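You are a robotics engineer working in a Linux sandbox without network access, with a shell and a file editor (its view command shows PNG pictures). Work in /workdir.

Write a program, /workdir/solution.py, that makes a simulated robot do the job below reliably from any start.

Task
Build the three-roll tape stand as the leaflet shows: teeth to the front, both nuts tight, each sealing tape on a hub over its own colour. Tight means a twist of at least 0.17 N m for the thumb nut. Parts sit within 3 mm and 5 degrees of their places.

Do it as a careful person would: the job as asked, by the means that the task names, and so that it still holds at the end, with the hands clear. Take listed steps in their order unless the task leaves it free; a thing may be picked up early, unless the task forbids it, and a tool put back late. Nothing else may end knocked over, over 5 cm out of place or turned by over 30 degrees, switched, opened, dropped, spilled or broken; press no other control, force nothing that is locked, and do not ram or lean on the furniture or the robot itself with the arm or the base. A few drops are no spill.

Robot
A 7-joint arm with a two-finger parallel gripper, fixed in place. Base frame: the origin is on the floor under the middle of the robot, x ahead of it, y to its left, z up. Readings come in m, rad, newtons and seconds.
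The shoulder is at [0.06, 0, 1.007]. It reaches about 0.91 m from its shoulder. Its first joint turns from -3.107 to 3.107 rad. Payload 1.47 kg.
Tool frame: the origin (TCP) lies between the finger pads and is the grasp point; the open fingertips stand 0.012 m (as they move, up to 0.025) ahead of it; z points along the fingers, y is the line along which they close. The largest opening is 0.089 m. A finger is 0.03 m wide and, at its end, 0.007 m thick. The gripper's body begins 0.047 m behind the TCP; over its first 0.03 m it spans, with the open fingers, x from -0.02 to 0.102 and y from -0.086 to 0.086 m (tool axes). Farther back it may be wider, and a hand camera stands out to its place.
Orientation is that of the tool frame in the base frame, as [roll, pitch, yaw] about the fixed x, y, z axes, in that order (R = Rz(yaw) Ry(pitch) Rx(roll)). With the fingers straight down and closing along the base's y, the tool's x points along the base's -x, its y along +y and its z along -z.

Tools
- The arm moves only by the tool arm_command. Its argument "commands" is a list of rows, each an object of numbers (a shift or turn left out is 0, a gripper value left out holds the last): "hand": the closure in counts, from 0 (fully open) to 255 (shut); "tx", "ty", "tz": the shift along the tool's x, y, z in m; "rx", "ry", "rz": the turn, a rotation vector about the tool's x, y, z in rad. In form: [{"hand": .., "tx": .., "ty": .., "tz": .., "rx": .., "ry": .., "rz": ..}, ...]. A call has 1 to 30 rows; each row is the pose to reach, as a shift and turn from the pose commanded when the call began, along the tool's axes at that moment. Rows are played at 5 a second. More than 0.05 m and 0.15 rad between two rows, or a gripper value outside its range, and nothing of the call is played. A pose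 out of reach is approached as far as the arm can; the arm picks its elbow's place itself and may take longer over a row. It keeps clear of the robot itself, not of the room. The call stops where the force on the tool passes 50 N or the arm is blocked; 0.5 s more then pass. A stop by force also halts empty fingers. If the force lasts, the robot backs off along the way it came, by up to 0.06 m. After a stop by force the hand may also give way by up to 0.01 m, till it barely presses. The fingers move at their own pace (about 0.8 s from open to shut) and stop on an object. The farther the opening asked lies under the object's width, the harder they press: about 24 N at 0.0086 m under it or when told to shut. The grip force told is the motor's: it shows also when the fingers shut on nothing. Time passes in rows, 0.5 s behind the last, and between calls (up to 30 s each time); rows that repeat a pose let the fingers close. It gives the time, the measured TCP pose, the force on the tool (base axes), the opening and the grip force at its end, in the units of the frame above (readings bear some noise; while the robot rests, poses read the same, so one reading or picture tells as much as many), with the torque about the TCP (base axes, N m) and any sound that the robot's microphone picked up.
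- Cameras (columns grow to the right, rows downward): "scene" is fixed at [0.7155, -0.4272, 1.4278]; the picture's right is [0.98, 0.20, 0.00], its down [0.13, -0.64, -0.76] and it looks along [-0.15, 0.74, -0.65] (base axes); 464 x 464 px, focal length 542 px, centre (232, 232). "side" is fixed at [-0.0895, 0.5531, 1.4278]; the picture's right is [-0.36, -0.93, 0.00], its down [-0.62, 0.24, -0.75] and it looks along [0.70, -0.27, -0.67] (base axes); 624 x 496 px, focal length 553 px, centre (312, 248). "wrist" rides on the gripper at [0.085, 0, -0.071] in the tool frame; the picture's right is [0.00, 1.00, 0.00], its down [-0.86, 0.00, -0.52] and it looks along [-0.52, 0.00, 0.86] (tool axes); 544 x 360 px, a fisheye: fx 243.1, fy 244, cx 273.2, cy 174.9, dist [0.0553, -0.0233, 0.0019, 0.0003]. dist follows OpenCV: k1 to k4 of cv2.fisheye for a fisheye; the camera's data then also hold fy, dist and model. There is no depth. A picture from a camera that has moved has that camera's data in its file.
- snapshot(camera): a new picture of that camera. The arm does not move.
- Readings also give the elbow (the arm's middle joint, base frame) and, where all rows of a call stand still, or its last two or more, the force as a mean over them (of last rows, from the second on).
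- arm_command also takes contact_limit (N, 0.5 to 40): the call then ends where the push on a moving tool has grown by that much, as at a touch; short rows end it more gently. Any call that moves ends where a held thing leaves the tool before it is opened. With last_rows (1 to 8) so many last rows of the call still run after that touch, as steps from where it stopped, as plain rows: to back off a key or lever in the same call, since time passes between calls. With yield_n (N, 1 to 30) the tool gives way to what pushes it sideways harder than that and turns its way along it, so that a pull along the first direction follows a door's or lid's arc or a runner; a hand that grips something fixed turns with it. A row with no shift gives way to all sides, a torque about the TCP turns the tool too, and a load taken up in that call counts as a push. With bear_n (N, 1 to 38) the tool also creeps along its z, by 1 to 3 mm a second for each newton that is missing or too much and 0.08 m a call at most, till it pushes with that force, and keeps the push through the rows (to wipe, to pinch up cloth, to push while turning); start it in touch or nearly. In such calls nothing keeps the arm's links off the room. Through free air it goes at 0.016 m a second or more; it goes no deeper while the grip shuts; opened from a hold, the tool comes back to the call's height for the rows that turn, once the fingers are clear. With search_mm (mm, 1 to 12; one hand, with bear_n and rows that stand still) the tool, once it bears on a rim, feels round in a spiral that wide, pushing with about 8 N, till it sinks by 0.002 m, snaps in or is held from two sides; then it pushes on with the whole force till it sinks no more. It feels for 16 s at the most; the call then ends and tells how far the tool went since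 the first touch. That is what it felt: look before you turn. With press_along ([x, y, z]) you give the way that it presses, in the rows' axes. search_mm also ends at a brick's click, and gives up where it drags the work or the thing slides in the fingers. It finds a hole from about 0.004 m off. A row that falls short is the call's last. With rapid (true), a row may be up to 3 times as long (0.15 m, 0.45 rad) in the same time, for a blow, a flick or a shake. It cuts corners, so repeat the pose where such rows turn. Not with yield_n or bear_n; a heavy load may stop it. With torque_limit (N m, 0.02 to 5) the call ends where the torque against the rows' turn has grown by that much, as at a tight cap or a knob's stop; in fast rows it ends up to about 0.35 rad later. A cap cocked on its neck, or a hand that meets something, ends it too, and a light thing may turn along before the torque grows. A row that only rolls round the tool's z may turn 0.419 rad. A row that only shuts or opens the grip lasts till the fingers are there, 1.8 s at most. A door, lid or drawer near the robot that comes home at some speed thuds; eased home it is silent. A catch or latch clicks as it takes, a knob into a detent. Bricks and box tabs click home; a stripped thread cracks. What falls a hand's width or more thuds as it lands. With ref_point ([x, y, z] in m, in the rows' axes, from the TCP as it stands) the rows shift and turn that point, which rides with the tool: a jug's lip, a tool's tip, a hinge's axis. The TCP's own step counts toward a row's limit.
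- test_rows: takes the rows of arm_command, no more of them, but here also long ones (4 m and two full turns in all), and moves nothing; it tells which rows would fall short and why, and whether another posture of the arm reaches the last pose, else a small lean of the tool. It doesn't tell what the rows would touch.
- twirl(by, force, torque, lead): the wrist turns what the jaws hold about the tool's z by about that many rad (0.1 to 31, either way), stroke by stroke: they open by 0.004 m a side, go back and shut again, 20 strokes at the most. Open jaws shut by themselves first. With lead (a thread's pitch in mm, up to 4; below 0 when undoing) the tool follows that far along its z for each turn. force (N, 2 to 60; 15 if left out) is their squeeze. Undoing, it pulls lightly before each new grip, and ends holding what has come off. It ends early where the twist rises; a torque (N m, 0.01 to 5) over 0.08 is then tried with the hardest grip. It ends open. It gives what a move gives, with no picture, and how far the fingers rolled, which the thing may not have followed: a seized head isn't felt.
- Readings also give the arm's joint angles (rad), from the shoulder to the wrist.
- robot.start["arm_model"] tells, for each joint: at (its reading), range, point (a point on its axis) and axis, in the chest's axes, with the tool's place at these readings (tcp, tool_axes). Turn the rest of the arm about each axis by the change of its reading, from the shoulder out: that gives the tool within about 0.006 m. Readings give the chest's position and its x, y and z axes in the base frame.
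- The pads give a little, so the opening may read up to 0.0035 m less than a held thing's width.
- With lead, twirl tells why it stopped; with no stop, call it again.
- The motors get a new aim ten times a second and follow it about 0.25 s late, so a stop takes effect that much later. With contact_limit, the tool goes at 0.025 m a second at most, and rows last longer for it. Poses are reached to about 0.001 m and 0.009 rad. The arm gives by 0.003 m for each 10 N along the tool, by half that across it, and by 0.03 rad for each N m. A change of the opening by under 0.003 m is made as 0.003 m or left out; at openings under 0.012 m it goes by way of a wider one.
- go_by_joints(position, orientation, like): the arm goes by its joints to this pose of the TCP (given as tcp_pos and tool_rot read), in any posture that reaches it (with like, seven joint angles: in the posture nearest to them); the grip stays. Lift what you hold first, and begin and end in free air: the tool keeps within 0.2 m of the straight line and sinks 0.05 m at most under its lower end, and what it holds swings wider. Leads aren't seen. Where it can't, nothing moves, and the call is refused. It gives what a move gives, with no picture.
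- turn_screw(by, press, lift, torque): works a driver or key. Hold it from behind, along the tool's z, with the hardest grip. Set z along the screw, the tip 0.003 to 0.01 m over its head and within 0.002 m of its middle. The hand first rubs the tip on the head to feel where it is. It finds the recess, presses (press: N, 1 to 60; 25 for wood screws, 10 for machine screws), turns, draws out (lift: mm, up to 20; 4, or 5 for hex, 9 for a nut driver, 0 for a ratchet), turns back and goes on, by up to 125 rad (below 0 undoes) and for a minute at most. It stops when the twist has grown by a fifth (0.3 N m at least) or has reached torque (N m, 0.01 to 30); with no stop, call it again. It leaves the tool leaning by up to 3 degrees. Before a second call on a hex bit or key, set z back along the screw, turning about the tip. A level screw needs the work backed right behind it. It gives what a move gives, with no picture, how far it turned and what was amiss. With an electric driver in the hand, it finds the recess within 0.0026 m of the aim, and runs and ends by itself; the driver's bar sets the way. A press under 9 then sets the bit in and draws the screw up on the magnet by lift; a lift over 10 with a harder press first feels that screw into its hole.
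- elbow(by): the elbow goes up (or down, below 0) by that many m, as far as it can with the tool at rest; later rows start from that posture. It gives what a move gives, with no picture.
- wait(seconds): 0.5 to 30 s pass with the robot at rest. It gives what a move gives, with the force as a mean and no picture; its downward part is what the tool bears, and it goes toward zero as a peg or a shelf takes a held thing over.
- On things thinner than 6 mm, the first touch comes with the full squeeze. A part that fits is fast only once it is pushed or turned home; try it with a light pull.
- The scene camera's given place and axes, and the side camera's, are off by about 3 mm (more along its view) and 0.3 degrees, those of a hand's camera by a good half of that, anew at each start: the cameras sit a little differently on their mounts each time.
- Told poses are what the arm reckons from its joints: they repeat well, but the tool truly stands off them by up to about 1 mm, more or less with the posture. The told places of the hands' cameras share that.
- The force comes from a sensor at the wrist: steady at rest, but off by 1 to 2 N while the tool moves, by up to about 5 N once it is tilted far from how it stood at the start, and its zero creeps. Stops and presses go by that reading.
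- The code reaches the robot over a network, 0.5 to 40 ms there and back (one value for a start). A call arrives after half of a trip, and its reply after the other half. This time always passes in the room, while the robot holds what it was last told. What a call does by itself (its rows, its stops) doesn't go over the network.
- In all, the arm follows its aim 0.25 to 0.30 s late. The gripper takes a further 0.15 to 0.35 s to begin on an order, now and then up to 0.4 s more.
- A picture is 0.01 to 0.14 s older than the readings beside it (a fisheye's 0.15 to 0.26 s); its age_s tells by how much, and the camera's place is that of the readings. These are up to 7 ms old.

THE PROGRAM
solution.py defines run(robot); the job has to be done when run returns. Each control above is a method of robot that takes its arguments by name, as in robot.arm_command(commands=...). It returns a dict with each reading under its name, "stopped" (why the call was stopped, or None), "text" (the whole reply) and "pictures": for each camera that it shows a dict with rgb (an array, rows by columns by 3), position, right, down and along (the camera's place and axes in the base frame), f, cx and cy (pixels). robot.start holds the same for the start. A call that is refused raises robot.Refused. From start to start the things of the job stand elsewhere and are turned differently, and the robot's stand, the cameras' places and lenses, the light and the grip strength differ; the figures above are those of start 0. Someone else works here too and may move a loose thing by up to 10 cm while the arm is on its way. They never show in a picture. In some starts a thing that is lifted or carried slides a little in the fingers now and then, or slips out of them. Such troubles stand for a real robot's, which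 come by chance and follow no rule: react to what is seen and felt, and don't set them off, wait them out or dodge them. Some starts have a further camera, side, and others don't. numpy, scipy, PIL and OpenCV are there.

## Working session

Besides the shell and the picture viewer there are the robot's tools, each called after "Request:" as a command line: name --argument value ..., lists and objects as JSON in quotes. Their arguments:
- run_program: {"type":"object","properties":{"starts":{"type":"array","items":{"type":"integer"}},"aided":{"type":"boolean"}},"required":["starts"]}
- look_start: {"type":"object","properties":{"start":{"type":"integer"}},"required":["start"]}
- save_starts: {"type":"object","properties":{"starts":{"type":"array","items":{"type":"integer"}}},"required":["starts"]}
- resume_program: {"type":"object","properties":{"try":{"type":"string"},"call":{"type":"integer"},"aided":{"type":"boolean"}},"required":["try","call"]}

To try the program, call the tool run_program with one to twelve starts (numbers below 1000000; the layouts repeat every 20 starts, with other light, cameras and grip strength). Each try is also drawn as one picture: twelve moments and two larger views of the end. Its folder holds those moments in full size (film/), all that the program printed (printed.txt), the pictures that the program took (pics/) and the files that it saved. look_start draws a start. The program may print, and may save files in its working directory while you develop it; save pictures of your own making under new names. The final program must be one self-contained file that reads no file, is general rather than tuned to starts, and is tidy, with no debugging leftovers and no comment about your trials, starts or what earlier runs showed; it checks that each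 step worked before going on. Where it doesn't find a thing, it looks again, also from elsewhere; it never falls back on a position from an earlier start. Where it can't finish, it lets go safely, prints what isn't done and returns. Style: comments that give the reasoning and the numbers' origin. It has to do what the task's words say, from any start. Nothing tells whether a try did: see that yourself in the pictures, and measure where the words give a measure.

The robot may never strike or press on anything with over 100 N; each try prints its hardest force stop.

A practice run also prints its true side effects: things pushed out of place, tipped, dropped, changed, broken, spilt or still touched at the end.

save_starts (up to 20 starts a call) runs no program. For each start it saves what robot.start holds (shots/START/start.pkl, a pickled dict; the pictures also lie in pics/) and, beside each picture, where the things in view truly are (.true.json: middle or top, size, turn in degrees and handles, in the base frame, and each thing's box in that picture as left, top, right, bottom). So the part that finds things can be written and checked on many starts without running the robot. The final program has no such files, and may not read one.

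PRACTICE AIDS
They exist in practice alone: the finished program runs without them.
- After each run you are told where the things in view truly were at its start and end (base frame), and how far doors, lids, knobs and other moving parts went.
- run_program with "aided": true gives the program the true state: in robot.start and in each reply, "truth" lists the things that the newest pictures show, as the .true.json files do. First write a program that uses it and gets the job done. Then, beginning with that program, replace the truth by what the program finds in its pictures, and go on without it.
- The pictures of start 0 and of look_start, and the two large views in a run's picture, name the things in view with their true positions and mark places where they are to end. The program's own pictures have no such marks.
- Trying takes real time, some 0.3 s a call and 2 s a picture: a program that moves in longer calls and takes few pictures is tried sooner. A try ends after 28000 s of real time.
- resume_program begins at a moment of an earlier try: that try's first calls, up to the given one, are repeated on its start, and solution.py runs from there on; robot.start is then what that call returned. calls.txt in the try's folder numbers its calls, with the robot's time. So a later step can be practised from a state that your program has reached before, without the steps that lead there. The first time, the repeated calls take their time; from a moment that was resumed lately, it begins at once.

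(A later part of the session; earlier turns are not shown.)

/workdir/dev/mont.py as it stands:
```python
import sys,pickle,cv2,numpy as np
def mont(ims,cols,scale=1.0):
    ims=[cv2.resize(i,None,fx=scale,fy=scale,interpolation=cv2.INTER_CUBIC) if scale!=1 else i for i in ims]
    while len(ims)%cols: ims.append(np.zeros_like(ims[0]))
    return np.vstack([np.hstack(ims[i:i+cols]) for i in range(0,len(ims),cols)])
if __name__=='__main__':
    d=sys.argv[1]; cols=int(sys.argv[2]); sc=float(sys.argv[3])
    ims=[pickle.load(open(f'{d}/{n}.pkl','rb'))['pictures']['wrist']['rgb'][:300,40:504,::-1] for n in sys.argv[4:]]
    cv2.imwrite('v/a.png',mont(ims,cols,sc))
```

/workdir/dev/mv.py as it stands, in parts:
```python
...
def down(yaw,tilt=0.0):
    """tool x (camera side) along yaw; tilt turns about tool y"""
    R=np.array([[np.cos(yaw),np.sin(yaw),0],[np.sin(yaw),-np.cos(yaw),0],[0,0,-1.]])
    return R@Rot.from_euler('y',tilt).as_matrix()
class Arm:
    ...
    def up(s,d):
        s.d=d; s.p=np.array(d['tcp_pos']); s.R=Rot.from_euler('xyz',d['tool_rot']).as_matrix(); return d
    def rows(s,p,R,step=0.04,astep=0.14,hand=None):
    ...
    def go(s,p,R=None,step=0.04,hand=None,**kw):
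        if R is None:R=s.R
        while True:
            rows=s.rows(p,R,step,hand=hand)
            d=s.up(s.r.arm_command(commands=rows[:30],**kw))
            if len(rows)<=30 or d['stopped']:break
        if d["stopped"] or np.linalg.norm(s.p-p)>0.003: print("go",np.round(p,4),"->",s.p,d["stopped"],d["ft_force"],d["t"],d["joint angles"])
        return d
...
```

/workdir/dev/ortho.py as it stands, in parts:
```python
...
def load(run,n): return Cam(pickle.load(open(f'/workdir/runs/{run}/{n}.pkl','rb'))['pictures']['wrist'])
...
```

```bash
cd /workdir; cat $(ls -d runs/* | tail -1)/printed.txt | cut -c1-330 | head -42
```

```text
[ 0.   0.  -0.1 -3.6 -2.  -1.6] 1.6
[ 0.2  0.1  0.3 -1.6 -2.  -1.6] 2.3
[ 0.2  0.1  0.2  2.6  7.  -0.4] 3.1
[-0.1  0.3 -0.8 -1.6 -1.  -0.4] 3.9
[-0.2  0.2  0.4 -1.6 -1.  -0.4] 4.6
wait [-0.3  0.1  0.3 -1.6 -1.  -0.4]
null [-0.3  0.   0.3 -1.6 -1.  -0.4]
[ 0.8  0.2 -0.5  7.1  5.2  9.2] 9.3
[-0.6 -0.1 -0.1  2.7 -4.5 -2.8] 10.1
[ 0.3 -0.2 -0.1 -6.  -0.9 -2.8] 10.8
[-0.3  1.2 -0.2 -5.4 -0.1 -2.8] 11.6
[ 0.3 -0.8 -0.3  5.8  3.7  5.2] 12.3
wait [ 0.3 -1.  -0.2  5.8  3.7  4.2]
null [ 0.3 -1.  -0.2  5.8  3.7  4.2]
[-0.4  0.   0.3  1.6 -5.4 -1.8] 17.2
[ 0.1  0.2  0.4  3.9 -2.6 -2.8] 17.9
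[ 0.3  0.2 -0.7 -3.3  0.7  5.2] 18.7
[ 0.1  0.4  0.5 -3.3  0.7 -2.8] 19.5
[ 0.5  0.2 -0.5 -3.3  0.7 -2.8] 20.2
wait [ 0.4  0.3 -0.5 -3.3  0.7 -2.8]
null [ 0.1 -0.7 -0.5 -3.3  0.7 -2.8]
tx [ 0.2 -0.7 -0.5 -3.3  0.7 -2.8]
tx [ 0.2 -0.7 -0.5 -3.3  0.7 -2.8]
tx [ 0.2 -0.7 -0.5 -3.3  0.7 -2.8]
tx [ 0.2 -0.7 -0.5 -3.3  0.7 -2.8]
tx [ 0.2 -0.7 -0.5 -3.3  0.7 -2.8]
tx [ 0.6 -2.4 -0.2 -3.3  0.7 -2.8]
tx [ 0.6 -2.3 -0.1 -3.3  0.7 -2.8]
tx [ 0.6 -2.3 -0.1 -3.3  0.7 -2.8]
rz [ 0.6 -2.3 -0.2 -3.3  0.7 -2.8]
rz [ 0.6 -2.3 -0.2 -3.3  0.7 -2.8]
rz [ 0.6 -2.3 -0.2 -3.3  0.7 -2.8]
rz [ 0.6 -2.3 -0.1 -3.3  0.7 -2.8]
rz [ 0.5 -1.5 -0.4  3.4  2.7 -6.8]
rz [ 0.5 -1.9 -0.4  1.5  2.1 -6.8]
rz [  0.4  -1.8  -0.5   1.5   2.1 -15.8]
rz [  0.5  -1.8  -0.4   1.5   2.1 -15.8]
hand 0 0.0889 0.0 37.0 [-0.1, 0.2, -0.2]
go [ 0.42  -0.02   0.735] -> [ 0.42   -0.0203  0.7424] stopped in row 16: the force on the tool changed by as much as was asked; the commanded pose now lies on the row's line, as far along as the tool got [-0.9, 0.0, 1.3] 40.8 [-1.895, -0.515, 1.976, 2.567, 0.97, 0.581, 0.531]
t: 40.8 | tcp_pos: [0.42, -0.0203, 0.7424] | tool_rot: [3.14, 0.0, -1.281] | ft_force: [-0.9, 0.0, 1.3] | wrist_torque: [0.0, -0.08, 0.01] | width: 0.0889 | grasp_force: 0.1 | 
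[ 0.4202 -0.0203  0.7424] [-0.7, -0.1, 1.1]
hand 100 0.054 0.0 43.9 [0.0, 0.0, -0.2]
```

```bash
cd /workdir; cat > solution.py <<'EOF'
import sys,os
sys.path.insert(0,'/workdir/dev')
from mv import *
def run(robot):
    a=Arm(robot); L=[]
    p=np.array([0.5,-0.1,0.88]);R=down(4.0)
    a.go(p,R)
    def st(tag,rows,**kw):
        a.up(robot.arm_command(commands=rows,**kw)); L.append((tag,rows[-1],a.p,a.R,a.d['joint angles']))
    for i in range(40): st('tx',[{'tx':0.00025}])
    for i in range(20): st('-tx',[{'tx':-0.00025}])
    for i in range(25): st('tz',[{'tz':0.0004}])
    for i in range(20): st('rz',[{'rz':0.002}])
    for i in range(10): st('back',[{'tz':-0.02},{'tz':0.0}])
    for i in range(20): st('slow',[{'tx':0.00025}],contact_limit=5)
    for i in range(20): st('yield',[{'tx':0.00025}],yield_n=5)
    pickle.dump(L,open('log.pkl','wb'))
EOF
```

```text
(no output)
```

Request:
run_program --starts '[3]'

```text
start 3: the program ran to its end; ended at 122 s after 156 calls; force stops 0; side effects: none; picture: runs/006_start3/film.png
truly, at the start (base frame, m): tape stand base middle [0.504, -0.159, 0.769], turned -15.0 degrees; cheek plate middle [0.531, 0.169, 0.764], turned -89.0 degrees; cheek plate middle [0.532, 0.133, 0.764], turned -89.0 degrees; cheek plate middle [0.533, 0.097, 0.764], turned 91.0 degrees; cheek plate middle [0.534, 0.061, 0.764], turned -89.0 degrees; sealing tape middle [0.43, -0.429, 0.767], turned -86.0 degrees; roll hub middle [0.335, -0.361, 0.756], turned -86.0 degrees; sealing tape middle [0.52, -0.424, 0.767], turned -86.0 degrees; roll hub middle [0.425, -0.355, 0.756], turned -86.0 degrees; sealing tape middle [0.34, -0.435, 0.767], turned -86.0 degrees; roll hub middle [0.515, -0.35, 0.756], turned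 -86.0 degrees; guide rod middle [0.35, 0.114, 0.75], turned -91.0 degrees; tear bar middle [0.3, 0.114, 0.754], turned -91.0 degrees; thumb nut middle [0.327, -0.151, 0.737], turned -135.0 degrees; thumb nut middle [0.297, -0.201, 0.737], turned -124.0 degrees; cheek holder middle [0.532, 0.115, 0.737], turned -89.0 degrees
truly, at the end (base frame, m): tape stand base middle [0.504, -0.159, 0.769], turned -15.0 degrees; cheek plate middle [0.531, 0.169, 0.764], turned -89.0 degrees; cheek plate middle [0.532, 0.133, 0.764], turned -89.0 degrees; cheek plate middle [0.533, 0.097, 0.764], turned 91.0 degrees; cheek plate middle [0.534, 0.061, 0.764], turned -89.0 degrees; sealing tape middle [0.43, -0.429, 0.767], turned -86.0 degrees; roll hub middle [0.335, -0.361, 0.756], turned -86.0 degrees; sealing tape middle [0.52, -0.424, 0.767], turned -86.0 degrees; roll hub middle [0.425, -0.355, 0.756], turned -86.0 degrees; sealing tape middle [0.34, -0.435, 0.767], turned -86.0 degrees; roll hub middle [0.515, -0.35, 0.756], turned -86.0 degrees; guide rod middle [0.35, 0.114, 0.75], turned -91.0 degrees; tear bar middle [0.3, 0.114, 0.754], turned -91.0 degrees; thumb nut middle [0.327, -0.151, 0.737], turned -135.0 degrees; thumb nut middle [0.297, -0.201, 0.737], turned -124.0 degrees; cheek holder middle [0.532, 0.115, 0.737], turned -89.0 degrees
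```

```bash
cd /workdir; python3 - <<'EOF'
import pickle,glob,numpy as np
from scipy.spatial.transform import Rotation as Rot
L=pickle.load(open(sorted(glob.glob('runs/*'))[-1]+'/log.pkl','rb'))
p0,R0=L[0][2:4];q0=np.array(L[0][4]);last=q0
np.set_printoptions(linewidth=200,suppress=True)
for i,(t,r,p,R,q) in enumerate(L):
    q=np.array(q)
    if abs(q-last).max()>.0015: print(i,t,(R0.T@(p-p0)*1e3).round(1),(Rot.from_matrix(R0.T@R).as_rotvec()*1e3).round(0),np.int32(np.round((q-q0)*1e3)))
    last=q
EOF
```

```text
1 tx [ 1.1 -0.4 -0. ] [0. 0. 0.] [-2  1  0  0  0  0 -2]
6 tx [ 2.2 -0.6 -0. ] [0. 0. 0.] [-4  1 -1  0  0  0 -4]
11 tx [ 3.1 -0.8 -0.1] [0. 0. 0.] [-6  1 -1  2 -2  0 -5]
12 tx [ 2.9 -0.8 -0.1] [0. 0. 0.] [-4  1 -1  2 -2  0 -5]
16 tx [ 4.2 -0.   0.1] [0. 0. 0.] [ 0  3 -7  6 -2 -2 -7]
21 tx [ 5.2 -0.5  0.1] [0. 0. 0.] [-2  3 -7  7 -2 -2 -9]
26 tx [ 5.8 -0.6 -0. ] [0. 0. 0.] [ -2   3  -7   7  -3  -2 -11]
27 tx [ 6.  -0.7 -0. ] [0. 0. 0.] [ -2   5  -7   7  -3  -2 -11]
32 tx [ 7.5 -0.2 -0.2] [0. 0. 0.] [  1   5 -12  13  -3  -4 -12]
33 tx [ 7.4 -0.2 -0.2] [0. 0. 0.] [  1   5 -12  11  -3  -4 -12]
37 tx [ 8.4 -0.4 -0. ] [0. 0. 0.] [  0   7 -13  13  -3  -4 -14]
44 -tx [ 7.3 -0.1 -0. ] [0. 0. 0.] [  1   5 -12  11  -3  -4 -12]
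49 -tx [ 6.  -0.7  0.1] [0. 0. 0.] [ -2   5  -7   7  -3  -2 -11]
54 -tx [ 5.1 -0.3 -0.1] [0. 0. 0.] [ 0  3 -7  7 -2 -2 -9]
60 tz [4.  0.1 1.1] [0. 0. 0.] [-2  3 -3  7  0 -4 -7]
63 tz [ 4.3 -0.3  2.4] [0. 0. 0.] [-4  3  0  7  2 -7 -9]
64 tz [ 4.3 -0.1  2.4] [0. 0. 0.] [-4  3  0  9  2 -7 -9]
65 tz [ 4.2 -0.2  2.3] [0. 0. 0.] [-4  3  0  7  2 -7 -9]
66 tz [ 4.2 -0.   3.2] [0. 0. 0.] [-6  1  4  9  4 -9 -9]
68 tz [ 4.  -0.1  4.2] [0. 0. 0.] [ -9   1   7  11   5 -11 -11]
71 tz [ 4.3 -0.1  5.1] [0. 0. 0.] [-11   1  11  11   7 -14 -11]
73 tz [4.3 0.1 6.2] [0. 0. 0.] [-13   1  14  13   9 -16 -12]
76 tz [ 4.2 -0.2  7.3] [0. 0. 0.] [-16   0  18  13  11 -18 -12]
77 tz [ 4.1 -0.1  7.3] [0. 0. 0.] [-14   0  18  13  11 -18 -12]
78 tz [4.1 0.  8.1] [0. 0. 0.] [-18   0  21  14  12 -21 -14]
81 tz [4.3 0.  9. ] [0. 0. 0.] [-19   0  23  16  14 -23 -14]
83 tz [ 4.1  0.  10. ] [0. 0. 0.] [-21   0  27  16  16 -25 -16]
87 rz [ 4.2 -0.  10. ] [-1. -0.  8.] [-21  -4  27  16  18 -25  -9]
92 rz [ 4.3  0.  10. ] [-1.  1. 17.] [-21  -6  25  16  19 -23   0]
93 rz [ 4.3  0.  10. ] [-1.  1. 17.] [-21  -6  25  16  19 -23  -2]
96 rz [ 4.3  0.  10. ] [-0.  0. 27.] [-21  -7  25  16  21 -21   7]
101 rz [ 4.3  0.  10. ] [-0.  0. 35.] [-21  -9  25  16  23 -21  14]
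105 back [ 4.3  0.  10.4] [-0.  0. 35.] [-23  -7  27  16  21 -21  14]
106 back [ 4.5 -0.4 10.7] [-0.  0. 35.] [-26  -7  28  14  21 -21  14]
107 back [ 4.8 -0.4 10. ] [-0.  0. 35.] [-25  -6  27  14  18 -21  16]
108 back [ 4.5 -0.7 10.1] [-0.  0. 35.] [-26  -4  28  13  18 -23  17]
109 back [ 4.5  0.1 10.5] [-0.  0. 35.] [-23  -2  28  16  16 -25  17]
110 back [ 4.5 -0.6 10.3] [-0.  0. 35.] [-26  -2  30  13  16 -25  17]
111 back [ 5.  -0.2 10.2] [-0.  0. 35.] [-23   0  27  16  12 -25  19]
112 back [ 4.4 -0.6 10.1] [-0.  0. 35.] [-26   1  30  14  12 -25  19]
113 back [ 4.5 -0.5 10.2] [-0.  0. 35.] [-26   1  30  14  11 -26  21]
114 back [ 4.9  0.  10.5] [-0.  0. 35.] [-25   3  30  18  11 -28  21]
115 slow [ 4.8 -0.1 10.3] [-0.  0. 35.] [-23   3  28  18  11 -28  21]
120 slow [ 6.  -0.4 10.3] [-0.  0. 35.] [-25   5  28  20  11 -30  19]
123 slow [ 5.9 -0.4 10.3] [-0.  0. 35.] [-25   5  28  18  11 -30  19]
125 slow [ 7.  -0.8 10.2] [-0.  0. 35.] [-26   5  27  20  11 -30  17]
130 slow [ 8.2  0.1 10.2] [-0.  0. 35.] [-21   7  21  23   9 -32  14]
131 slow [ 8.2  0.2 10.3] [-0.  0. 35.] [-21   7  23  23   9 -32  14]
135 yield [ 9.1 -0.4 10.3] [-0.  0. 35.] [-23   7  21  25   9 -32  12]
141 yield [10.2 -0.6 10.5] [-0.  0. 35.] [-25   7  21  25   9 -32  10]
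146 yield [11.4 -0.  10.4] [-0.  0. 35.] [-19   8  16  30   7 -33   9]
151 yield [12.2 -0.4 10.3] [-0.  0. 35.] [-21   8  16  30   7 -33   7]
```

```bash
cd /workdir; python3 - <<'EOF'
import pickle,glob,numpy as np
from scipy.spatial.transform import Rotation as Rot
L=pickle.load(open(sorted(glob.glob('runs/*'))[-1]+'/log.pkl','rb'))
np.set_printoptions(linewidth=200,suppress=True)
c=np.array([0.5,-0.1,0.88]);last=0*c
import sys;sys.path.insert(0,'dev');from mv import down
R=down(4.0)
for i,(t,r,p,Rm,q) in enumerate(L):
    c=c+R@np.array([r.get('tx',0),0,r.get('tz',0)]);R=R@Rot.from_rotvec([0,0,r.get('rz',0)]).as_matrix()
    if np.linalg.norm(p-last)>.00035 and (i<70 or i>104) or i in(87,92,96,101): print(i,t,(p*1e3).round(1),((p-c)*1e3).round(1),(Rot.from_matrix(Rm@R.T).as_rotvec()*1e3).round(0))
    last=p
EOF
```

```text
0 tx [499.8 -99.1 880.2] [-0.   1.1  0.2] [ 1. -2.  0.]
1 tx [ 499.4 -100.2  880.2] [-0.3  0.2  0.2] [ 1. -2.  0.]
6 tx [ 498.8 -101.1  880.2] [-0.1  0.2  0.2] [ 1. -2.  0.]
11 tx [ 498.4 -102.   880.3] [0.4 0.3 0.3] [ 1. -2.  0.]
16 tx [ 497.1 -102.3  880.1] [-0.1  0.9  0.1] [ 1. -2.  0.]
21 tx [ 496.8 -103.4  880.1] [0.4 0.8 0.1] [ 1. -2.  0.]
26 tx [ 496.5 -103.9  880.2] [0.9 1.2 0.2] [ 1. -2.  0.]
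32 tx [ 495.  -104.9  880.4] [0.4 1.3 0.4] [ 1. -2.  0.]
37 tx [ 494.6 -105.7  880.2] [0.8 1.5 0.2] [ 1. -2.  0.]
44 -tx [ 495.1 -104.7  880.2] [0.8 1.9 0.2] [ 1. -2.  0.]
49 -tx [ 496.4 -104.1  880.1] [1.3 1.6 0.1] [ 1. -2.  0.]
54 -tx [ 496.7 -103.1  880.3] [0.8 1.6 0.3] [ 1. -2.  0.]
60 tz [ 497.1 -102.1  879.1] [ 0.4  1.7 -0.5] [ 1. -2.  0.]
63 tz [ 497.2 -102.5  877.8] [ 0.5  1.3 -0.6] [ 1. -2.  0.]
66 tz [ 497.1 -102.3  877. ] [ 0.4  1.5 -0.2] [ 1. -2.  0.]
68 tz [ 497.3 -102.2  876. ] [ 0.6  1.6 -0.4] [ 1. -2.  0.]
87 rz [ 497.1 -102.3  870.2] [0.4 1.5 0.2] [ 2. -1. -2.]
92 rz [ 497.  -102.3  870.2] [0.3 1.5 0.2] [ 1. -0. -1.]
96 rz [ 497.  -102.3  870.2] [0.3 1.5 0.2] [ 1. -2. -3.]
101 rz [ 497.  -102.3  870.2] [0.3 1.5 0.2] [ 1. -2. -1.]
105 back [ 497.  -102.3  869.8] [ 0.3  1.5 -0.2] [ 1. -2.  5.]
106 back [ 497.2 -102.8  869.5] [ 0.5  1.  -0.5] [ 1. -2.  5.]
107 back [ 497.  -103.   870.2] [0.3 0.8 0.2] [ 1. -2.  5.]
108 back [ 497.4 -103.   870.1] [0.7 0.8 0.1] [ 1. -2.  5.]
109 back [ 496.8 -102.4  869.7] [ 0.1  1.4 -0.3] [ 1. -2.  5.]
110 back [ 497.3 -102.9  869.9] [ 0.6  0.9 -0.1] [ 1. -2.  5.]
111 back [ 496.7 -103.   870. ] [-0.   0.8 -0. ] [ 1. -2.  5.]
112 back [ 497.4 -102.8  870.1] [0.7 1.  0.1] [ 1. -2.  5.]
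114 back [ 496.6 -102.8  869.7] [-0.1  1.  -0.3] [ 1. -2.  5.]
120 slow [ 496.2 -103.9  869.9] [ 0.5  1.  -0.1] [ 1. -2.  5.]
125 slow [ 495.9 -104.9  870. ] [ 1.   0.9 -0. ] [ 1. -2.  5.]
130 slow [ 494.4 -105.2  870. ] [ 0.4  1.5 -0. ] [ 1. -2.  5.]
135 yield [ 494.2 -106.2  869.9] [ 1.1  1.4 -0.1] [ 1. -2.  5.]
141 yield [ 493.6 -107.2  869.7] [ 1.5  1.5 -0.3] [ 1. -2.  5.]
146 yield [ 492.4 -107.7  869.8] [ 1.1  1.9 -0.2] [ 1. -2.  5.]
151 yield [ 492.2 -108.6  869.9] [ 1.8  1.9 -0.1] [ 1. -2.  5.]
```

```bash
cd /workdir; cat > solution.py <<'EOF'
import sys,os
sys.path.insert(0,'/workdir/dev')
from mv import *
def run(robot):
    a=Arm(robot); T={}
    def snap(name):
        a.up(robot.arm_command(commands=[{'tx':0}])); d=robot.snapshot(camera='wrist'); d['state']=a.d; pickle.dump(d,open(name+'.pkl','wb'))
        for t in d['truth']: T[t['name'],tuple(t['centre'])]=t
    for t in robot.start['truth']: T[t['name'],tuple(t['centre'])]=t
    for i,az in enumerate(np.radians([-35,10,55])):
        a.go([.06+.43*np.cos(az),.43*np.sin(az),1.08],down(az+np.pi,0.15)); snap(f'survey{i}')
    pickle.dump(list(T.values()),open('truth.pkl','wb'))
    def near(yaw,c,sym):
        az=np.arctan2(c[1],c[0]-.06); want=az+np.pi+1.0
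        return want+(yaw-want+sym/2)%sym-sym/2
    for n,off,sym in (('cheek plate',90,np.pi),('guide rod',0,np.pi),('tear bar',0,np.pi),('thumb nut',0,.1),('tape stand base',90,np.pi),('roll hub',0,.1),('sealing tape',0,.1)):
        t=[t for t in T.values() if t['name']==n][0]; c=t['centre']; R=down(near(np.radians(t['yaw']+off),c,sym))
        a.go([c[0],c[1],t['foot_top_z'][1]+.085],R); snap(n.split()[-1]+'0')
        a.go([c[0],c[1],t['foot_top_z'][1]+.035],R); snap(n.split()[-1]+'1')
        a.go([c[0],c[1],.9],R)
    r=robot.test_rows(commands=[{'rz':1.5},{'rz':3.0},{'rz':3.0,'tx':0.8}]); print(r)
EOF
```

```text
(no output)
```

Request:
run_program --starts '[4,13,9,18]' --aided true

```text
start 4: the program ran to its end; ended at 39 s after 59 calls; force stops 0; side effects: none; picture: runs/007_start4/film.png
truly, at the start (base frame, m): tape stand base middle [0.554, 0.472, 0.769], turned -123.0 degrees; cheek plate middle [0.335, 0.681, 0.764], turned -37.0 degrees; cheek plate middle [0.363, 0.659, 0.764], turned -37.0 degrees; cheek plate middle [0.392, 0.637, 0.764], turned 143.0 degrees; cheek plate middle [0.421, 0.616, 0.764], turned -37.0 degrees; sealing tape middle [0.722, 0.182, 0.767], turned -42.0 degrees; roll hub middle [0.606, 0.165, 0.756], turned -42.0 degrees; sealing tape middle [0.782, 0.249, 0.767], turned -42.0 degrees; roll hub middle [0.667, 0.232, 0.756], turned -42.0 degrees; sealing tape middle [0.661, 0.115, 0.767], turned -42.0 degrees; roll hub middle [0.727, 0.298, 0.756], turned -42.0 degrees; guide rod middle [0.294, 0.532, 0.75], turned -50.0 degrees; tear bar middle [0.256, 0.501, 0.754], turned -50.0 degrees; thumb nut middle [0.404, 0.376, 0.737], turned 77.0 degrees; thumb nut middle [0.616, 0.349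, 0.737], turned -32.0 degrees; bar holder middle [0.273, 0.515, 0.74], turned -50.0 degrees
truly, at the end (base frame, m): tape stand base middle [0.554, 0.472, 0.769], turned -123.0 degrees; cheek plate middle [0.335, 0.681, 0.764], turned -37.0 degrees; cheek plate middle [0.363, 0.659, 0.764], turned -37.0 degrees; cheek plate middle [0.392, 0.637, 0.764], turned 143.0 degrees; cheek plate middle [0.421, 0.616, 0.764], turned -37.0 degrees; sealing tape middle [0.722, 0.182, 0.767], turned -42.0 degrees; roll hub middle [0.606, 0.165, 0.756], turned -42.0 degrees; sealing tape middle [0.782, 0.249, 0.767], turned -42.0 degrees; roll hub middle [0.667, 0.232, 0.756], turned -42.0 degrees; sealing tape middle [0.661, 0.115, 0.767], turned -42.0 degrees; roll hub middle [0.727, 0.298, 0.756], turned -42.0 degrees; guide rod middle [0.294, 0.532, 0.75], turned -50.0 degrees; tear bar middle [0.256, 0.501, 0.754], turned -50.0 degrees; thumb nut middle [0.404, 0.376, 0.737], turned 77.0 degrees; thumb nut middle [0.616, 0.349, 0.737], turned -32.0 degrees; bar holder middle [0.273, 0.515, 0.74], turned -50.0 degrees
2 0.182 0.9  ] -> [0.3992 0.3711 0.8676] None [-0.1, 0.1, 0.0] 39.2 [2.918, -1.74, -1.178, 1.908, -1.585, 2.014, -3.061]
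{'stopped': None, 'text': 'every row is in reach', 'every row is in reach': '', 'truth': [{'name': 'tape stand base', 'centre': [0.554, 0.472, 0.769], 'size': [0.208, 0.144, 0.079], 'yaw': -123.0, 'tilt': 0, 'foot_top_z': [0.73, 0.809]}, {'name': 'cheek plate', 'centre': [0.335, 0.681, 0.764], 'size': [0.012, 0.12, 0.056], 'yaw': -37.0, 'tilt': 0, 'foot_top_z': [0.736, 0.792]}, {'name': 'cheek plate', 'centre': [0.363, 0.659, 0.764], 'size': [0.012, 0.12, 0.056], 'yaw': -37.0, 'tilt': 0, 'foot_top_z': [0.736, 0.792]}, {'name': 'cheek plate', 'centre': [0.392, 0.637, 0.764], 'size': [0.012, 0.12, 0.056], 'yaw': 143.0, 'tilt': 0, 'foot_top_z': [0.736, 0.792]}, {'name': 'cheek plate', 'centre': [0.421, 0.616, 0.764], 'size': [0.012, 0.12, 0.056], 'yaw': -37.0, 'tilt': 0, 'foot_top_z': [0.736, 0.792]}, {'name': 'sealing tape', 'centre': [0.722, 0.182, 0.767], 'size': [0.058, 0.058, 0.024], 'yaw': -42.0, 'tilt': 0, 'foot_top_z': [0.755, 0.779]}, {'name': 'roll hub', 'centre': [0.606, 0.165, 0.756], 'size': [0.031, 0.031, 0.04], 'yaw': -42.0, 'tilt': 0, 'foot_top_z': [0.736, 0.776]}, {'name': 'sealing tape', 'centre': [0.782, 0.249, 0.767], 'size': [0.058, 0.058, 0.024], 'yaw': -42.0, 'tilt': 0, 'foot_top_z': [0.755, 0.779]}, {'name': 'roll hub', 'centre': [0.667, 0.232, 0.756], 'size': [0.031, 0.031, 0.04], 'yaw': -42.0, 'tilt': 0, 'foot_top_z': [0.736, 0.776]}, {'name': 'sealing tape', 'centre': [0.661, 0.115, 0.767], 'size': [0.058, 0.058, 0.024], 'yaw': -42.0, 'tilt': 0, 'foot_top_z': [0.755, 0.779]}, {'name': 'roll hub', 'centre': [0.727, 0.298, 0.756], 'size': [0.031, 0.031, 0.04], 'yaw': -42.0, 'tilt': 0, 'foot_top_z': [0.736, 0.776]}, {'name': 'guide rod', 'centre': [0.294, 0.532, 0.75], 'size': [0.17, 0.014, 0.014], 'yaw': -50.0, 'tilt': 9, 'foot_top_z': [0.742, 0.758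]}, {'name': 'tear bar', 'centre': [0.256, 0.501, 0.754], 'size': [0.2, 0.02, 0.015], 'yaw': -50.0, 'tilt': 0, 'foot_top_z': [0.746, 0.761]}, {'name': 'thumb nut', 'centre': [0.404, 0.376, 0.737], 'size': [0.024, 0.024, 0.014], 'yaw': 77.0, 'tilt': 0, 'foot_top_z': [0.73, 0.744]}, {'name': 'thumb nut', 'centre': [0.616, 0.349, 0.737], 'size': [0.024, 0.024, 0.014], 'yaw': -32.0, 'tilt': 0, 'foot_top_z': [0.73, 0.744]}, {'name': 'bar holder', 'centre': [0.273, 0.515, 0.74], 'size': [0.22, 0.1, 0.021], 'yaw': -50.0, 'tilt': 0, 'foot_top_z': [0.73, 0.751]}], 'pictures': {}}

start 13: the program ran to its end; ended at 38 s after 59 calls; force stops 0; side effects: none; picture: runs/007_start13/film.png
truly, at the start (base frame, m): tape stand base middle [0.543, 0.347, 0.769], turned 44.0 degrees; cheek plate middle [0.307, 0.552, 0.764], turned -20.0 degrees; cheek plate middle [0.341, 0.54, 0.764], turned -20.0 degrees; cheek plate middle [0.374, 0.528, 0.764], turned 160.0 degrees; cheek plate middle [0.408, 0.516, 0.764], turned -20.0 degrees; sealing tape middle [0.686, 0.097, 0.767], turned -48.0 degrees; roll hub middle [0.569, 0.091, 0.756], turned -48.0 degrees; sealing tape middle [0.752, 0.157, 0.767], turned -48.0 degrees; roll hub middle [0.636, 0.151, 0.756], turned -48.0 degrees; sealing tape middle [0.619, 0.036, 0.767], turned -48.0 degrees; roll hub middle [0.702, 0.212, 0.756], turned -48.0 degrees; guide rod middle [0.226, 0.454, 0.75], turned -42.0 degrees; tear bar middle [0.193, 0.417, 0.754], turned -42.0 degrees; thumb nut middle [0.349, 0.35, 0.737], turned 171.0 degrees; thumb nut middle [0.436, 0.247, 0.737], turned 105.0 degrees; roll holder middle [0.667, 0.117, 0.742], turned -48.0 degrees
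truly, at the end (base frame, m): tape stand base middle [0.543, 0.347, 0.769], turned 44.0 degrees; cheek plate middle [0.307, 0.552, 0.764], turned -20.0 degrees; cheek plate middle [0.341, 0.54, 0.764], turned -20.0 degrees; cheek plate middle [0.374, 0.528, 0.764], turned 160.0 degrees; cheek plate middle [0.408, 0.516, 0.764], turned -20.0 degrees; sealing tape middle [0.686, 0.097, 0.767], turned -48.0 degrees; roll hub middle [0.569, 0.091, 0.756], turned -48.0 degrees; sealing tape middle [0.752, 0.157, 0.767], turned -48.0 degrees; roll hub middle [0.636, 0.151, 0.756], turned -48.0 degrees; sealing tape middle [0.619, 0.036, 0.767], turned -48.0 degrees; roll hub middle [0.702, 0.212, 0.756], turned -48.0 degrees; guide rod middle [0.226, 0.454, 0.75], turned -42.0 degrees; tear bar middle [0.193, 0.417, 0.754], turned -42.0 degrees; thumb nut middle [0.349, 0.35, 0.737], turned 171.0 degrees; thumb nut middle [0.436, 0.247, 0.737], turned 105.0 degrees; bar holder middle [0.207, 0.433, 0.74], turned -42.0 degrees
686 0.097 0.9  ] -> [0.3381 0.3427 0.8602] None [0.0, 0.1, -0.2] 37.6 [2.897, -1.944, -1.091, 2.149, -1.634, 2.183, -3.061]
{'stopped': None, 'text': 'every row is in reach', 'every row is in reach': '', 'truth': [{'name': 'tape stand base', 'centre': [0.543, 0.347, 0.769], 'size': [0.208, 0.144, 0.079], 'yaw': 44.0, 'tilt': 0, 'foot_top_z': [0.73, 0.809]}, {'name': 'cheek plate', 'centre': [0.307, 0.552, 0.764], 'size': [0.012, 0.12, 0.056], 'yaw': -20.0, 'tilt': 0, 'foot_top_z': [0.736, 0.792]}, {'name': 'cheek plate', 'centre': [0.341, 0.54, 0.764], 'size': [0.012, 0.12, 0.056], 'yaw': -20.0, 'tilt': 0, 'foot_top_z': [0.736, 0.792]}, {'name': 'cheek plate', 'centre': [0.374, 0.528, 0.764], 'size': [0.012, 0.12, 0.056], 'yaw': 160.0, 'tilt': 0, 'foot_top_z':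 [0.736, 0.792]}, {'name': 'cheek plate', 'centre': [0.408, 0.516, 0.764], 'size': [0.012, 0.12, 0.056], 'yaw': -20.0, 'tilt': 0, 'foot_top_z': [0.736, 0.792]}, {'name': 'sealing tape', 'centre': [0.686, 0.097, 0.767], 'size': [0.058, 0.058, 0.024], 'yaw': -48.0, 'tilt': 0, 'foot_top_z': [0.755, 0.779]}, {'name': 'roll hub', 'centre': [0.569, 0.091, 0.756], 'size': [0.031, 0.031, 0.04], 'yaw': -48.0, 'tilt': 0, 'foot_top_z': [0.736, 0.776]}, {'name': 'sealing tape', 'centre': [0.752, 0.157, 0.767], 'size': [0.058, 0.058, 0.024], 'yaw': -48.0, 'tilt': 0, 'foot_top_z': [0.755, 0.779]}, {'name': 'roll hub', 'centre': [0.636, 0.151, 0.756], 'size': [0.031, 0.031, 0.04], 'yaw': -48.0, 'tilt': 0, 'foot_top_z': [0.736, 0.776]}, {'name': 'sealing tape', 'centre': [0.619, 0.036, 0.767], 'size': [0.058, 0.058, 0.024], 'yaw': -48.0, 'tilt': 0, 'foot_top_z': [0.755, 0.779]}, {'name': 'roll hub', 'centre': [0.702, 0.212, 0.756], 'size': [0.031, 0.031, 0.04], 'yaw': -48.0, 'tilt': 0, 'foot_top_z': [0.736, 0.776]}, {'name': 'guide rod', 'centre': [0.226, 0.454, 0.75], 'size': [0.17, 0.014, 0.014], 'yaw': -42.0, 'tilt': 9, 'foot_top_z': [0.742, 0.758]}, {'name': 'tear bar', 'centre': [0.193, 0.417, 0.754], 'size': [0.2, 0.02, 0.015], 'yaw': -42.0, 'tilt': 0, 'foot_top_z': [0.746, 0.761]}, {'name': 'thumb nut', 'centre': [0.349, 0.35, 0.737], 'size': [0.024, 0.024, 0.014], 'yaw': 171.0, 'tilt': 0, 'foot_top_z': [0.73, 0.744]}, {'name': 'thumb nut', 'centre': [0.436, 0.247, 0.737], 'size': [0.024, 0.024, 0.014], 'yaw': 105.0, 'tilt': 0, 'foot_top_z': [0.73, 0.744]}, {'name': 'bar holder', 'centre': [0.207, 0.433, 0.74], 'size': [0.22, 0.1, 0.021], 'yaw': -42.0, 'tilt': 0, 'foot_top_z': [0.73, 0.751]}], 'pictures': {}}

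start 9: the program ran to its end; ended at 39 s after 59 calls; force stops 0; side effects: none; picture: runs/007_start9/film.png
truly, at the start (base frame, m): tape stand base middle [0.541, 0.394, 0.769], turned -114.0 degrees; cheek plate middle [0.354, 0.641, 0.764], turned -38.0 degrees; cheek plate middle [0.382, 0.618, 0.764], turned -38.0 degrees; cheek plate middle [0.41, 0.596, 0.764], turned 142.0 degrees; cheek plate middle [0.439, 0.574, 0.764], turned -38.0 degrees; sealing tape middle [0.727, 0.206, 0.767], turned -45.0 degrees; roll hub middle [0.611, 0.195, 0.756], turned -45.0 degrees; sealing tape middle [0.791, 0.27, 0.767], turned -45.0 degrees; roll hub middle [0.675, 0.259, 0.756], turned -45.0 degrees; sealing tape middle [0.663, 0.143, 0.767], turned -45.0 degrees; roll hub middle [0.738, 0.322, 0.756], turned -45.0 degrees; guide rod middle [0.236, 0.498, 0.75], turned -39.0 degrees; tear bar middle [0.205, 0.459, 0.754], turned -39.0 degrees; thumb nut middle [0.394, 0.279, 0.737], turned 119.0 degrees; thumb nut middle [0.46, 0.249, 0.737], turned -39.0 degrees; bar holder middle [0.219, 0.476, 0.74], turned -39.0 degrees
truly, at the end (base frame, m): tape stand base middle [0.541, 0.394, 0.769], turned -114.0 degrees; cheek plate middle [0.354, 0.641, 0.764], turned -38.0 degrees; cheek plate middle [0.382, 0.618, 0.764], turned -38.0 degrees; cheek plate middle [0.41, 0.596, 0.764], turned 142.0 degrees; cheek plate middle [0.439, 0.574, 0.764], turned -38.0 degrees; sealing tape middle [0.727, 0.206, 0.767], turned -45.0 degrees; roll hub middle [0.611, 0.195, 0.756], turned -45.0 degrees; sealing tape middle [0.791, 0.27, 0.767], turned -45.0 degrees; roll hub middle [0.675, 0.259, 0.756], turned -45.0 degrees; sealing tape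 middle [0.663, 0.143, 0.767], turned -45.0 degrees; roll hub middle [0.738, 0.322, 0.756], turned -45.0 degrees; guide rod middle [0.236, 0.498, 0.75], turned -39.0 degrees; tear bar middle [0.205, 0.459, 0.754], turned -39.0 degrees; thumb nut middle [0.394, 0.279, 0.737], turned 119.0 degrees; thumb nut middle [0.46, 0.249, 0.737], turned -39.0 degrees; bar holder middle [0.219, 0.476, 0.74], turned -39.0 degrees
0.727 0.206 0.9  ] -> [0.3478 0.3483 0.8709] None [0.2, 0.2, 0.0] 39.5 [2.887, -1.852, -1.115, 2.1, -1.578, 2.119, -3.067]
{'stopped': None, 'text': 'every row is in reach', 'every row is in reach': '', 'truth': [{'name': 'tape stand base', 'centre': [0.541, 0.394, 0.769], 'size': [0.208, 0.144, 0.079], 'yaw': -114.0, 'tilt': 0, 'foot_top_z': [0.73, 0.809]}, {'name': 'cheek plate', 'centre': [0.354, 0.641, 0.764], 'size': [0.012, 0.12, 0.056], 'yaw': -38.0, 'tilt': 0, 'foot_top_z': [0.736, 0.792]}, {'name': 'cheek plate', 'centre': [0.382, 0.618, 0.764], 'size': [0.012, 0.12, 0.056], 'yaw': -38.0, 'tilt': 0, 'foot_top_z': [0.736, 0.792]}, {'name': 'cheek plate', 'centre': [0.41, 0.596, 0.764], 'size': [0.012, 0.12, 0.056], 'yaw': 142.0, 'tilt': 0, 'foot_top_z': [0.736, 0.792]}, {'name': 'cheek plate', 'centre': [0.439, 0.574, 0.764], 'size': [0.012, 0.12, 0.056], 'yaw': -38.0, 'tilt': 0, 'foot_top_z': [0.736, 0.792]}, {'name': 'sealing tape', 'centre': [0.727, 0.206, 0.767], 'size': [0.058, 0.058, 0.024], 'yaw': -45.0, 'tilt': 0, 'foot_top_z': [0.755, 0.779]}, {'name': 'roll hub', 'centre': [0.611, 0.195, 0.756], 'size': [0.031, 0.031, 0.04], 'yaw': -45.0, 'tilt': 0, 'foot_top_z': [0.736, 0.776]}, {'name': 'sealing tape', 'centre': [0.791, 0.27, 0.767], 'size': [0.058, 0.058, 0.024], 'yaw': -45.0, 'tilt': 0, 'foot_top_z': [0.755, 0.779]}, {'name': 'roll hub',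 'centre': [0.675, 0.259, 0.756], 'size': [0.031, 0.031, 0.04], 'yaw': -45.0, 'tilt': 0, 'foot_top_z': [0.736, 0.776]}, {'name': 'sealing tape', 'centre': [0.663, 0.143, 0.767], 'size': [0.058, 0.058, 0.024], 'yaw': -45.0, 'tilt': 0, 'foot_top_z': [0.755, 0.779]}, {'name': 'roll hub', 'centre': [0.738, 0.322, 0.756], 'size': [0.031, 0.031, 0.04], 'yaw': -45.0, 'tilt': 0, 'foot_top_z': [0.736, 0.776]}, {'name': 'guide rod', 'centre': [0.236, 0.498, 0.75], 'size': [0.17, 0.014, 0.014], 'yaw': -39.0, 'tilt': 9, 'foot_top_z': [0.742, 0.758]}, {'name': 'tear bar', 'centre': [0.205, 0.459, 0.754], 'size': [0.2, 0.02, 0.015], 'yaw': -39.0, 'tilt': 0, 'foot_top_z': [0.746, 0.761]}, {'name': 'thumb nut', 'centre': [0.394, 0.279, 0.737], 'size': [0.024, 0.024, 0.014], 'yaw': 119.0, 'tilt': 0, 'foot_top_z': [0.73, 0.744]}, {'name': 'thumb nut', 'centre': [0.46, 0.249, 0.737], 'size': [0.024, 0.024, 0.014], 'yaw': -39.0, 'tilt': 0, 'foot_top_z': [0.73, 0.744]}, {'name': 'bar holder', 'centre': [0.219, 0.476, 0.74], 'size': [0.22, 0.1, 0.021], 'yaw': -39.0, 'tilt': 0, 'foot_top_z': [0.73, 0.751]}], 'pictures': {}}

start 18: the program ran to its end; ended at 56 s after 59 calls; force stops 0; side effects: none; picture: runs/007_start18/film.png
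truly, at the start (base frame, m): tape stand base middle [0.503, -0.195, 0.769], turned 29.0 degrees; cheek plate middle [0.518, 0.127, 0.764], turned -79.0 degrees; cheek plate middle [0.525, 0.091, 0.764], turned -79.0 degrees; cheek plate middle [0.532, 0.056, 0.764], turned 101.0 degrees; cheek plate middle [0.539, 0.021, 0.764], turned -79.0 degrees; sealing tape middle [0.439, -0.478, 0.767], turned -85.0 degrees; roll hub middle [0.342, -0.412, 0.756], turned -85.0 degrees; sealing tape middle [0.528, -0.469, 0.767], turned -85.0 degrees; roll hub middle [0.432, -0.404, 0.756], turned -85.0 degrees; sealing tape middle [0.349, -0.486, 0.767], turned -85.0 degrees; roll hub middle [0.522, -0.396, 0.756], turned -85.0 degrees; guide rod middle [0.379, 0.098, 0.75], turned -95.0 degrees; tear bar middle [0.33, 0.103, 0.754], turned -95.0 degrees; thumb nut middle [0.292, -0.216, 0.737], turned -66.0 degrees; thumb nut middle [0.322, -0.162, 0.737], turned -59.0 degrees; roll holder middle [0.436, -0.45, 0.742], turned -85.0 degrees
truly, at the end (base frame, m): tape stand base middle [0.503, -0.195, 0.769], turned 29.0 degrees; cheek plate middle [0.518, 0.127, 0.764], turned -79.0 degrees; cheek plate middle [0.525, 0.091, 0.764], turned -79.0 degrees; cheek plate middle [0.532, 0.056, 0.764], turned 101.0 degrees; cheek plate middle [0.539, 0.021, 0.764], turned -79.0 degrees; sealing tape middle [0.439, -0.478, 0.767], turned -85.0 degrees; roll hub middle [0.342, -0.412, 0.756], turned -85.0 degrees; sealing tape middle [0.528, -0.469, 0.767], turned -85.0 degrees; roll hub middle [0.432, -0.404, 0.756], turned -85.0 degrees; sealing tape middle [0.349, -0.486, 0.767], turned -85.0 degrees; roll hub middle [0.522, -0.396, 0.756], turned -85.0 degrees; guide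 rod middle [0.379, 0.098, 0.75], turned -95.0 degrees; tear bar middle [0.33, 0.103, 0.754], turned -95.0 degrees; thumb nut middle [0.292, -0.216, 0.737], turned -66.0 degrees; thumb nut middle [0.322, -0.162, 0.737], turned -59.0 degrees; roll holder middle [0.436, -0.45, 0.742], turned -85.0 degrees
truly, parts that move: teal mailer right inner wall turns from 90 (shut) to 0 (open) degrees: 0 at the start, 0 to 0 on the way, 0 at the end
m reaches the last pose)', 'would fall short': 'row 2, 3 (row 2: joint 7 at its end (1 is at the shoulder); short by 0.0 m and 1.484 rad; another posture of the arm reaches the last pose)', 'truth': [{'name': 'tape stand base', 'centre': [0.503, -0.195, 0.769], 'size': [0.208, 0.144, 0.079], 'yaw': 29.0, 'tilt': 0, 'foot_top_z': [0.73, 0.809]}, {'name': 'cheek plate', 'centre': [0.518, 0.127, 0.764], 'size': [0.012, 0.12, 0.056], 'yaw': -79.0, 'tilt': 0, 'foot_top_z': [0.736, 0.792]}, {'name': 'cheek plate', 'centre': [0.525, 0.091, 0.764], 'size': [0.012, 0.12, 0.056], 'yaw': -79.0, 'tilt': 0, 'foot_top_z': [0.736, 0.792]}, {'name': 'cheek plate', 'centre': [0.532, 0.056, 0.764], 'size': [0.012, 0.12, 0.056], 'yaw': 101.0, 'tilt': 0, 'foot_top_z': [0.736, 0.792]}, {'name': 'cheek plate', 'centre': [0.539, 0.021, 0.764], 'size': [0.012, 0.12, 0.056], 'yaw': -79.0, 'tilt': 0, 'foot_top_z': [0.736, 0.792]}, {'name': 'sealing tape', 'centre': [0.439, -0.478, 0.767], 'size': [0.058, 0.058, 0.024], 'yaw': -85.0, 'tilt': 0, 'foot_top_z': [0.755, 0.779]}, {'name': 'roll hub', 'centre': [0.342, -0.412, 0.756], 'size': [0.031, 0.031, 0.04], 'yaw': -85.0, 'tilt': 0, 'foot_top_z': [0.736, 0.776]}, {'name': 'sealing tape', 'centre': [0.528, -0.469, 0.767], 'size': [0.058, 0.058, 0.024], 'yaw': -85.0, 'tilt': 0, 'foot_top_z': [0.755, 0.779]}, {'name':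 'roll hub', 'centre': [0.432, -0.404, 0.756], 'size': [0.031, 0.031, 0.04], 'yaw': -85.0, 'tilt': 0, 'foot_top_z': [0.736, 0.776]}, {'name': 'sealing tape', 'centre': [0.349, -0.486, 0.767], 'size': [0.058, 0.058, 0.024], 'yaw': -85.0, 'tilt': 0, 'foot_top_z': [0.755, 0.779]}, {'name': 'roll hub', 'centre': [0.522, -0.396, 0.756], 'size': [0.031, 0.031, 0.04], 'yaw': -85.0, 'tilt': 0, 'foot_top_z': [0.736, 0.776]}, {'name': 'guide rod', 'centre': [0.379, 0.098, 0.75], 'size': [0.17, 0.014, 0.014], 'yaw': -95.0, 'tilt': 9, 'foot_top_z': [0.742, 0.758]}, {'name': 'tear bar', 'centre': [0.33, 0.103, 0.754], 'size': [0.2, 0.02, 0.015], 'yaw': -95.0, 'tilt': 0, 'foot_top_z': [0.746, 0.761]}, {'name': 'thumb nut', 'centre': [0.292, -0.216, 0.737], 'size': [0.024, 0.024, 0.014], 'yaw': -66.0, 'tilt': 0, 'foot_top_z': [0.73, 0.744]}, {'name': 'thumb nut', 'centre': [0.322, -0.162, 0.737], 'size': [0.024, 0.024, 0.014], 'yaw': -59.0, 'tilt': 0, 'foot_top_z': [0.73, 0.744]}, {'name': 'roll holder', 'centre': [0.436, -0.45, 0.742], 'size': [0.14, 0.256, 0.025], 'yaw': -85.0, 'tilt': 0, 'foot_top_z': [0.73, 0.755]}], 'pictures': {}}
```

```bash
cd /workdir; for s in 4 13 9 18; do echo == $s; grep '^go' runs/007_start$s/printed.txt | head -3 | cut -c1-200; done; python3 - <<'EOF'
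import sys;sys.path.insert(0,'dev')
from mont import *
ims=[pickle.load(open(f'runs/007_start{s}/survey{i}.pkl','rb'))['pictures']['wrist']['rgb'][:320,10:534,::-1] for s in (4,13,18) for i in range(3)]
cv2.imwrite('v/a.png',mont(ims,3))
for s in (4,18):
  for n in 'survey0 survey1 survey2 plate0 rod0 bar0 nut0'.split():
    d=pickle.load(open(f'runs/007_start{s}/{n}.pkl','rb'))['state'];print(s,n,d['tcp_pos'],d['joint angles'],d['elbow'])
EOF
```

```text
== 4
go [0.335 0.681 0.877] -> [0.3133 0.4318 1.0285] None [0.1, -0.8, 0.4] 12.4 [3.056, -0.665, -1.6, 1.609, -0.611, 1.609, -2.604]
go [0.335 0.681 0.827] -> [0.3141 0.4329 1.0284] None [-0.1, -0.3, -0.1] 13.9 [3.063, -0.646, -1.623, 1.607, -0.592, 1.599, -2.62]
go [0.335 0.681 0.9  ] -> [0.3149 0.4337 1.0283] None [-0.3, 0.3, -0.2] 15.4 [3.06, -0.648, -1.62, 1.609, -0.593, 1.592, -2.62]
== 13
go [0.307 0.552 0.877] -> [0.3075 0.441  0.9891] None [-0.1, 0.3, -0.5] 11.2 [3.058, -0.74, -1.592, 1.705, -0.703, 1.525, -2.655]
go [0.307 0.552 0.827] -> [0.3082 0.4429 0.9883] None [0.1, -0.1, 0.1] 12.7 [3.065, -0.785, -1.567, 1.696, -0.744, 1.55, -2.632]
go [0.307 0.552 0.9  ] -> [0.3091 0.4436 0.9873] None [0.2, -0.1, 0.1] 14.2 [3.058, -0.787, -1.564, 1.703, -0.749, 1.539, -2.632]
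== 9
go [0.354 0.641 0.877] -> [0.3201 0.4308 1.0236] None [0.2, 0.2, -0.1] 12.2 [3.065, -0.658, -1.63, 1.606, -0.607, 1.602, -2.62]
go [0.354 0.641 0.827] -> [0.3206 0.4311 1.0234] None [0.0, -0.3, 0.0] 13.7 [3.054, -0.681, -1.606, 1.611, -0.63, 1.604, -2.606]
go [0.354 0.641 0.9  ] -> [0.3219 0.4322 1.0236] None [0.3, 0.1, 0.0] 15.2 [3.061, -0.665, -1.625, 1.606, -0.614, 1.595, -2.609]
== 18
4 survey0 [0.4122, -0.2467, 1.0796] [0.654, -0.103, -1.199, 1.731, -0.089, 1.597, -3.063] [0.0812, -0.0458, 1.3002]
4 survey1 [0.4839, 0.0745, 1.0815] [1.464, -0.108, -1.223, 1.724, -0.087, 1.604, -3.058] [0.1079, -0.0188, 1.3001]
4 survey2 [0.3053, 0.3519, 1.08] [2.169, -0.106, -1.141, 1.738, -0.089, 1.595, -3.067] [0.1052, 0.019, 1.3007]
4 plate0 [0.313, 0.4318, 1.0286] [3.054, -0.665, -1.599, 1.611, -0.609, 1.609, -2.606] [0.246, 0.0369, 1.237]
4 rod0 [0.3138, 0.4372, 1.019] [3.058, -0.667, -1.613, 1.634, -0.62, 1.567, -2.667] [0.2471, 0.037, 1.2361]
4 bar0 [0.3117, 0.4444, 1.001] [3.06, -0.644, -1.649, 1.691, -0.616, 1.48, -2.805] [0.2431, 0.037, 1.239]
4 nut0 [0.376, 0.3976, 0.8757] [2.978, -1.676, -1.204, 1.894, -1.543, 1.962, -3.058] [0.357, 0.0001, 0.9949]
18 survey0 [0.4123, -0.2464, 1.0801] [0.721, 0.756, -1.888, 1.686, 0.637, 1.826, 2.573] [0.235, 0.0869, 1.2309]
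18 survey1 [0.4836, 0.0745, 1.0801] [1.408, 0.925, -1.963, 1.662, 0.773, 1.943, 2.463] [0.1441, 0.211, 1.199]
18 survey2 [0.3056, 0.3514, 1.0796] [1.993, 1.25, -2.168, 1.621, 1.025, 2.217, 2.257] [-0.011, 0.2631, 1.1268]
18 plate0 [0.5182, 0.1264, 0.8777] [1.492, 1.485, -1.829, 2.04, 1.375, 1.761, 2.37] [0.1341, 0.286, 1.0451]
18 rod0 [0.3789, 0.0972, 0.8417] [1.941, 1.489, -1.833, 2.573, 1.309, 1.641, 1.004] [0.0021, 0.2899, 1.0449]
18 bar0 [0.3299, 0.1028, 0.8457] [2.08, 1.691, -1.904, 2.7, 1.316, 1.822, 1.025] [-0.0399, 0.28, 0.989]
18 nut0 [0.2916, -0.216, 0.8287] [0.958, 1.475, -1.803, 2.637, 1.319, 1.597, 1.239] [0.269, 0.2079, 1.047]
```

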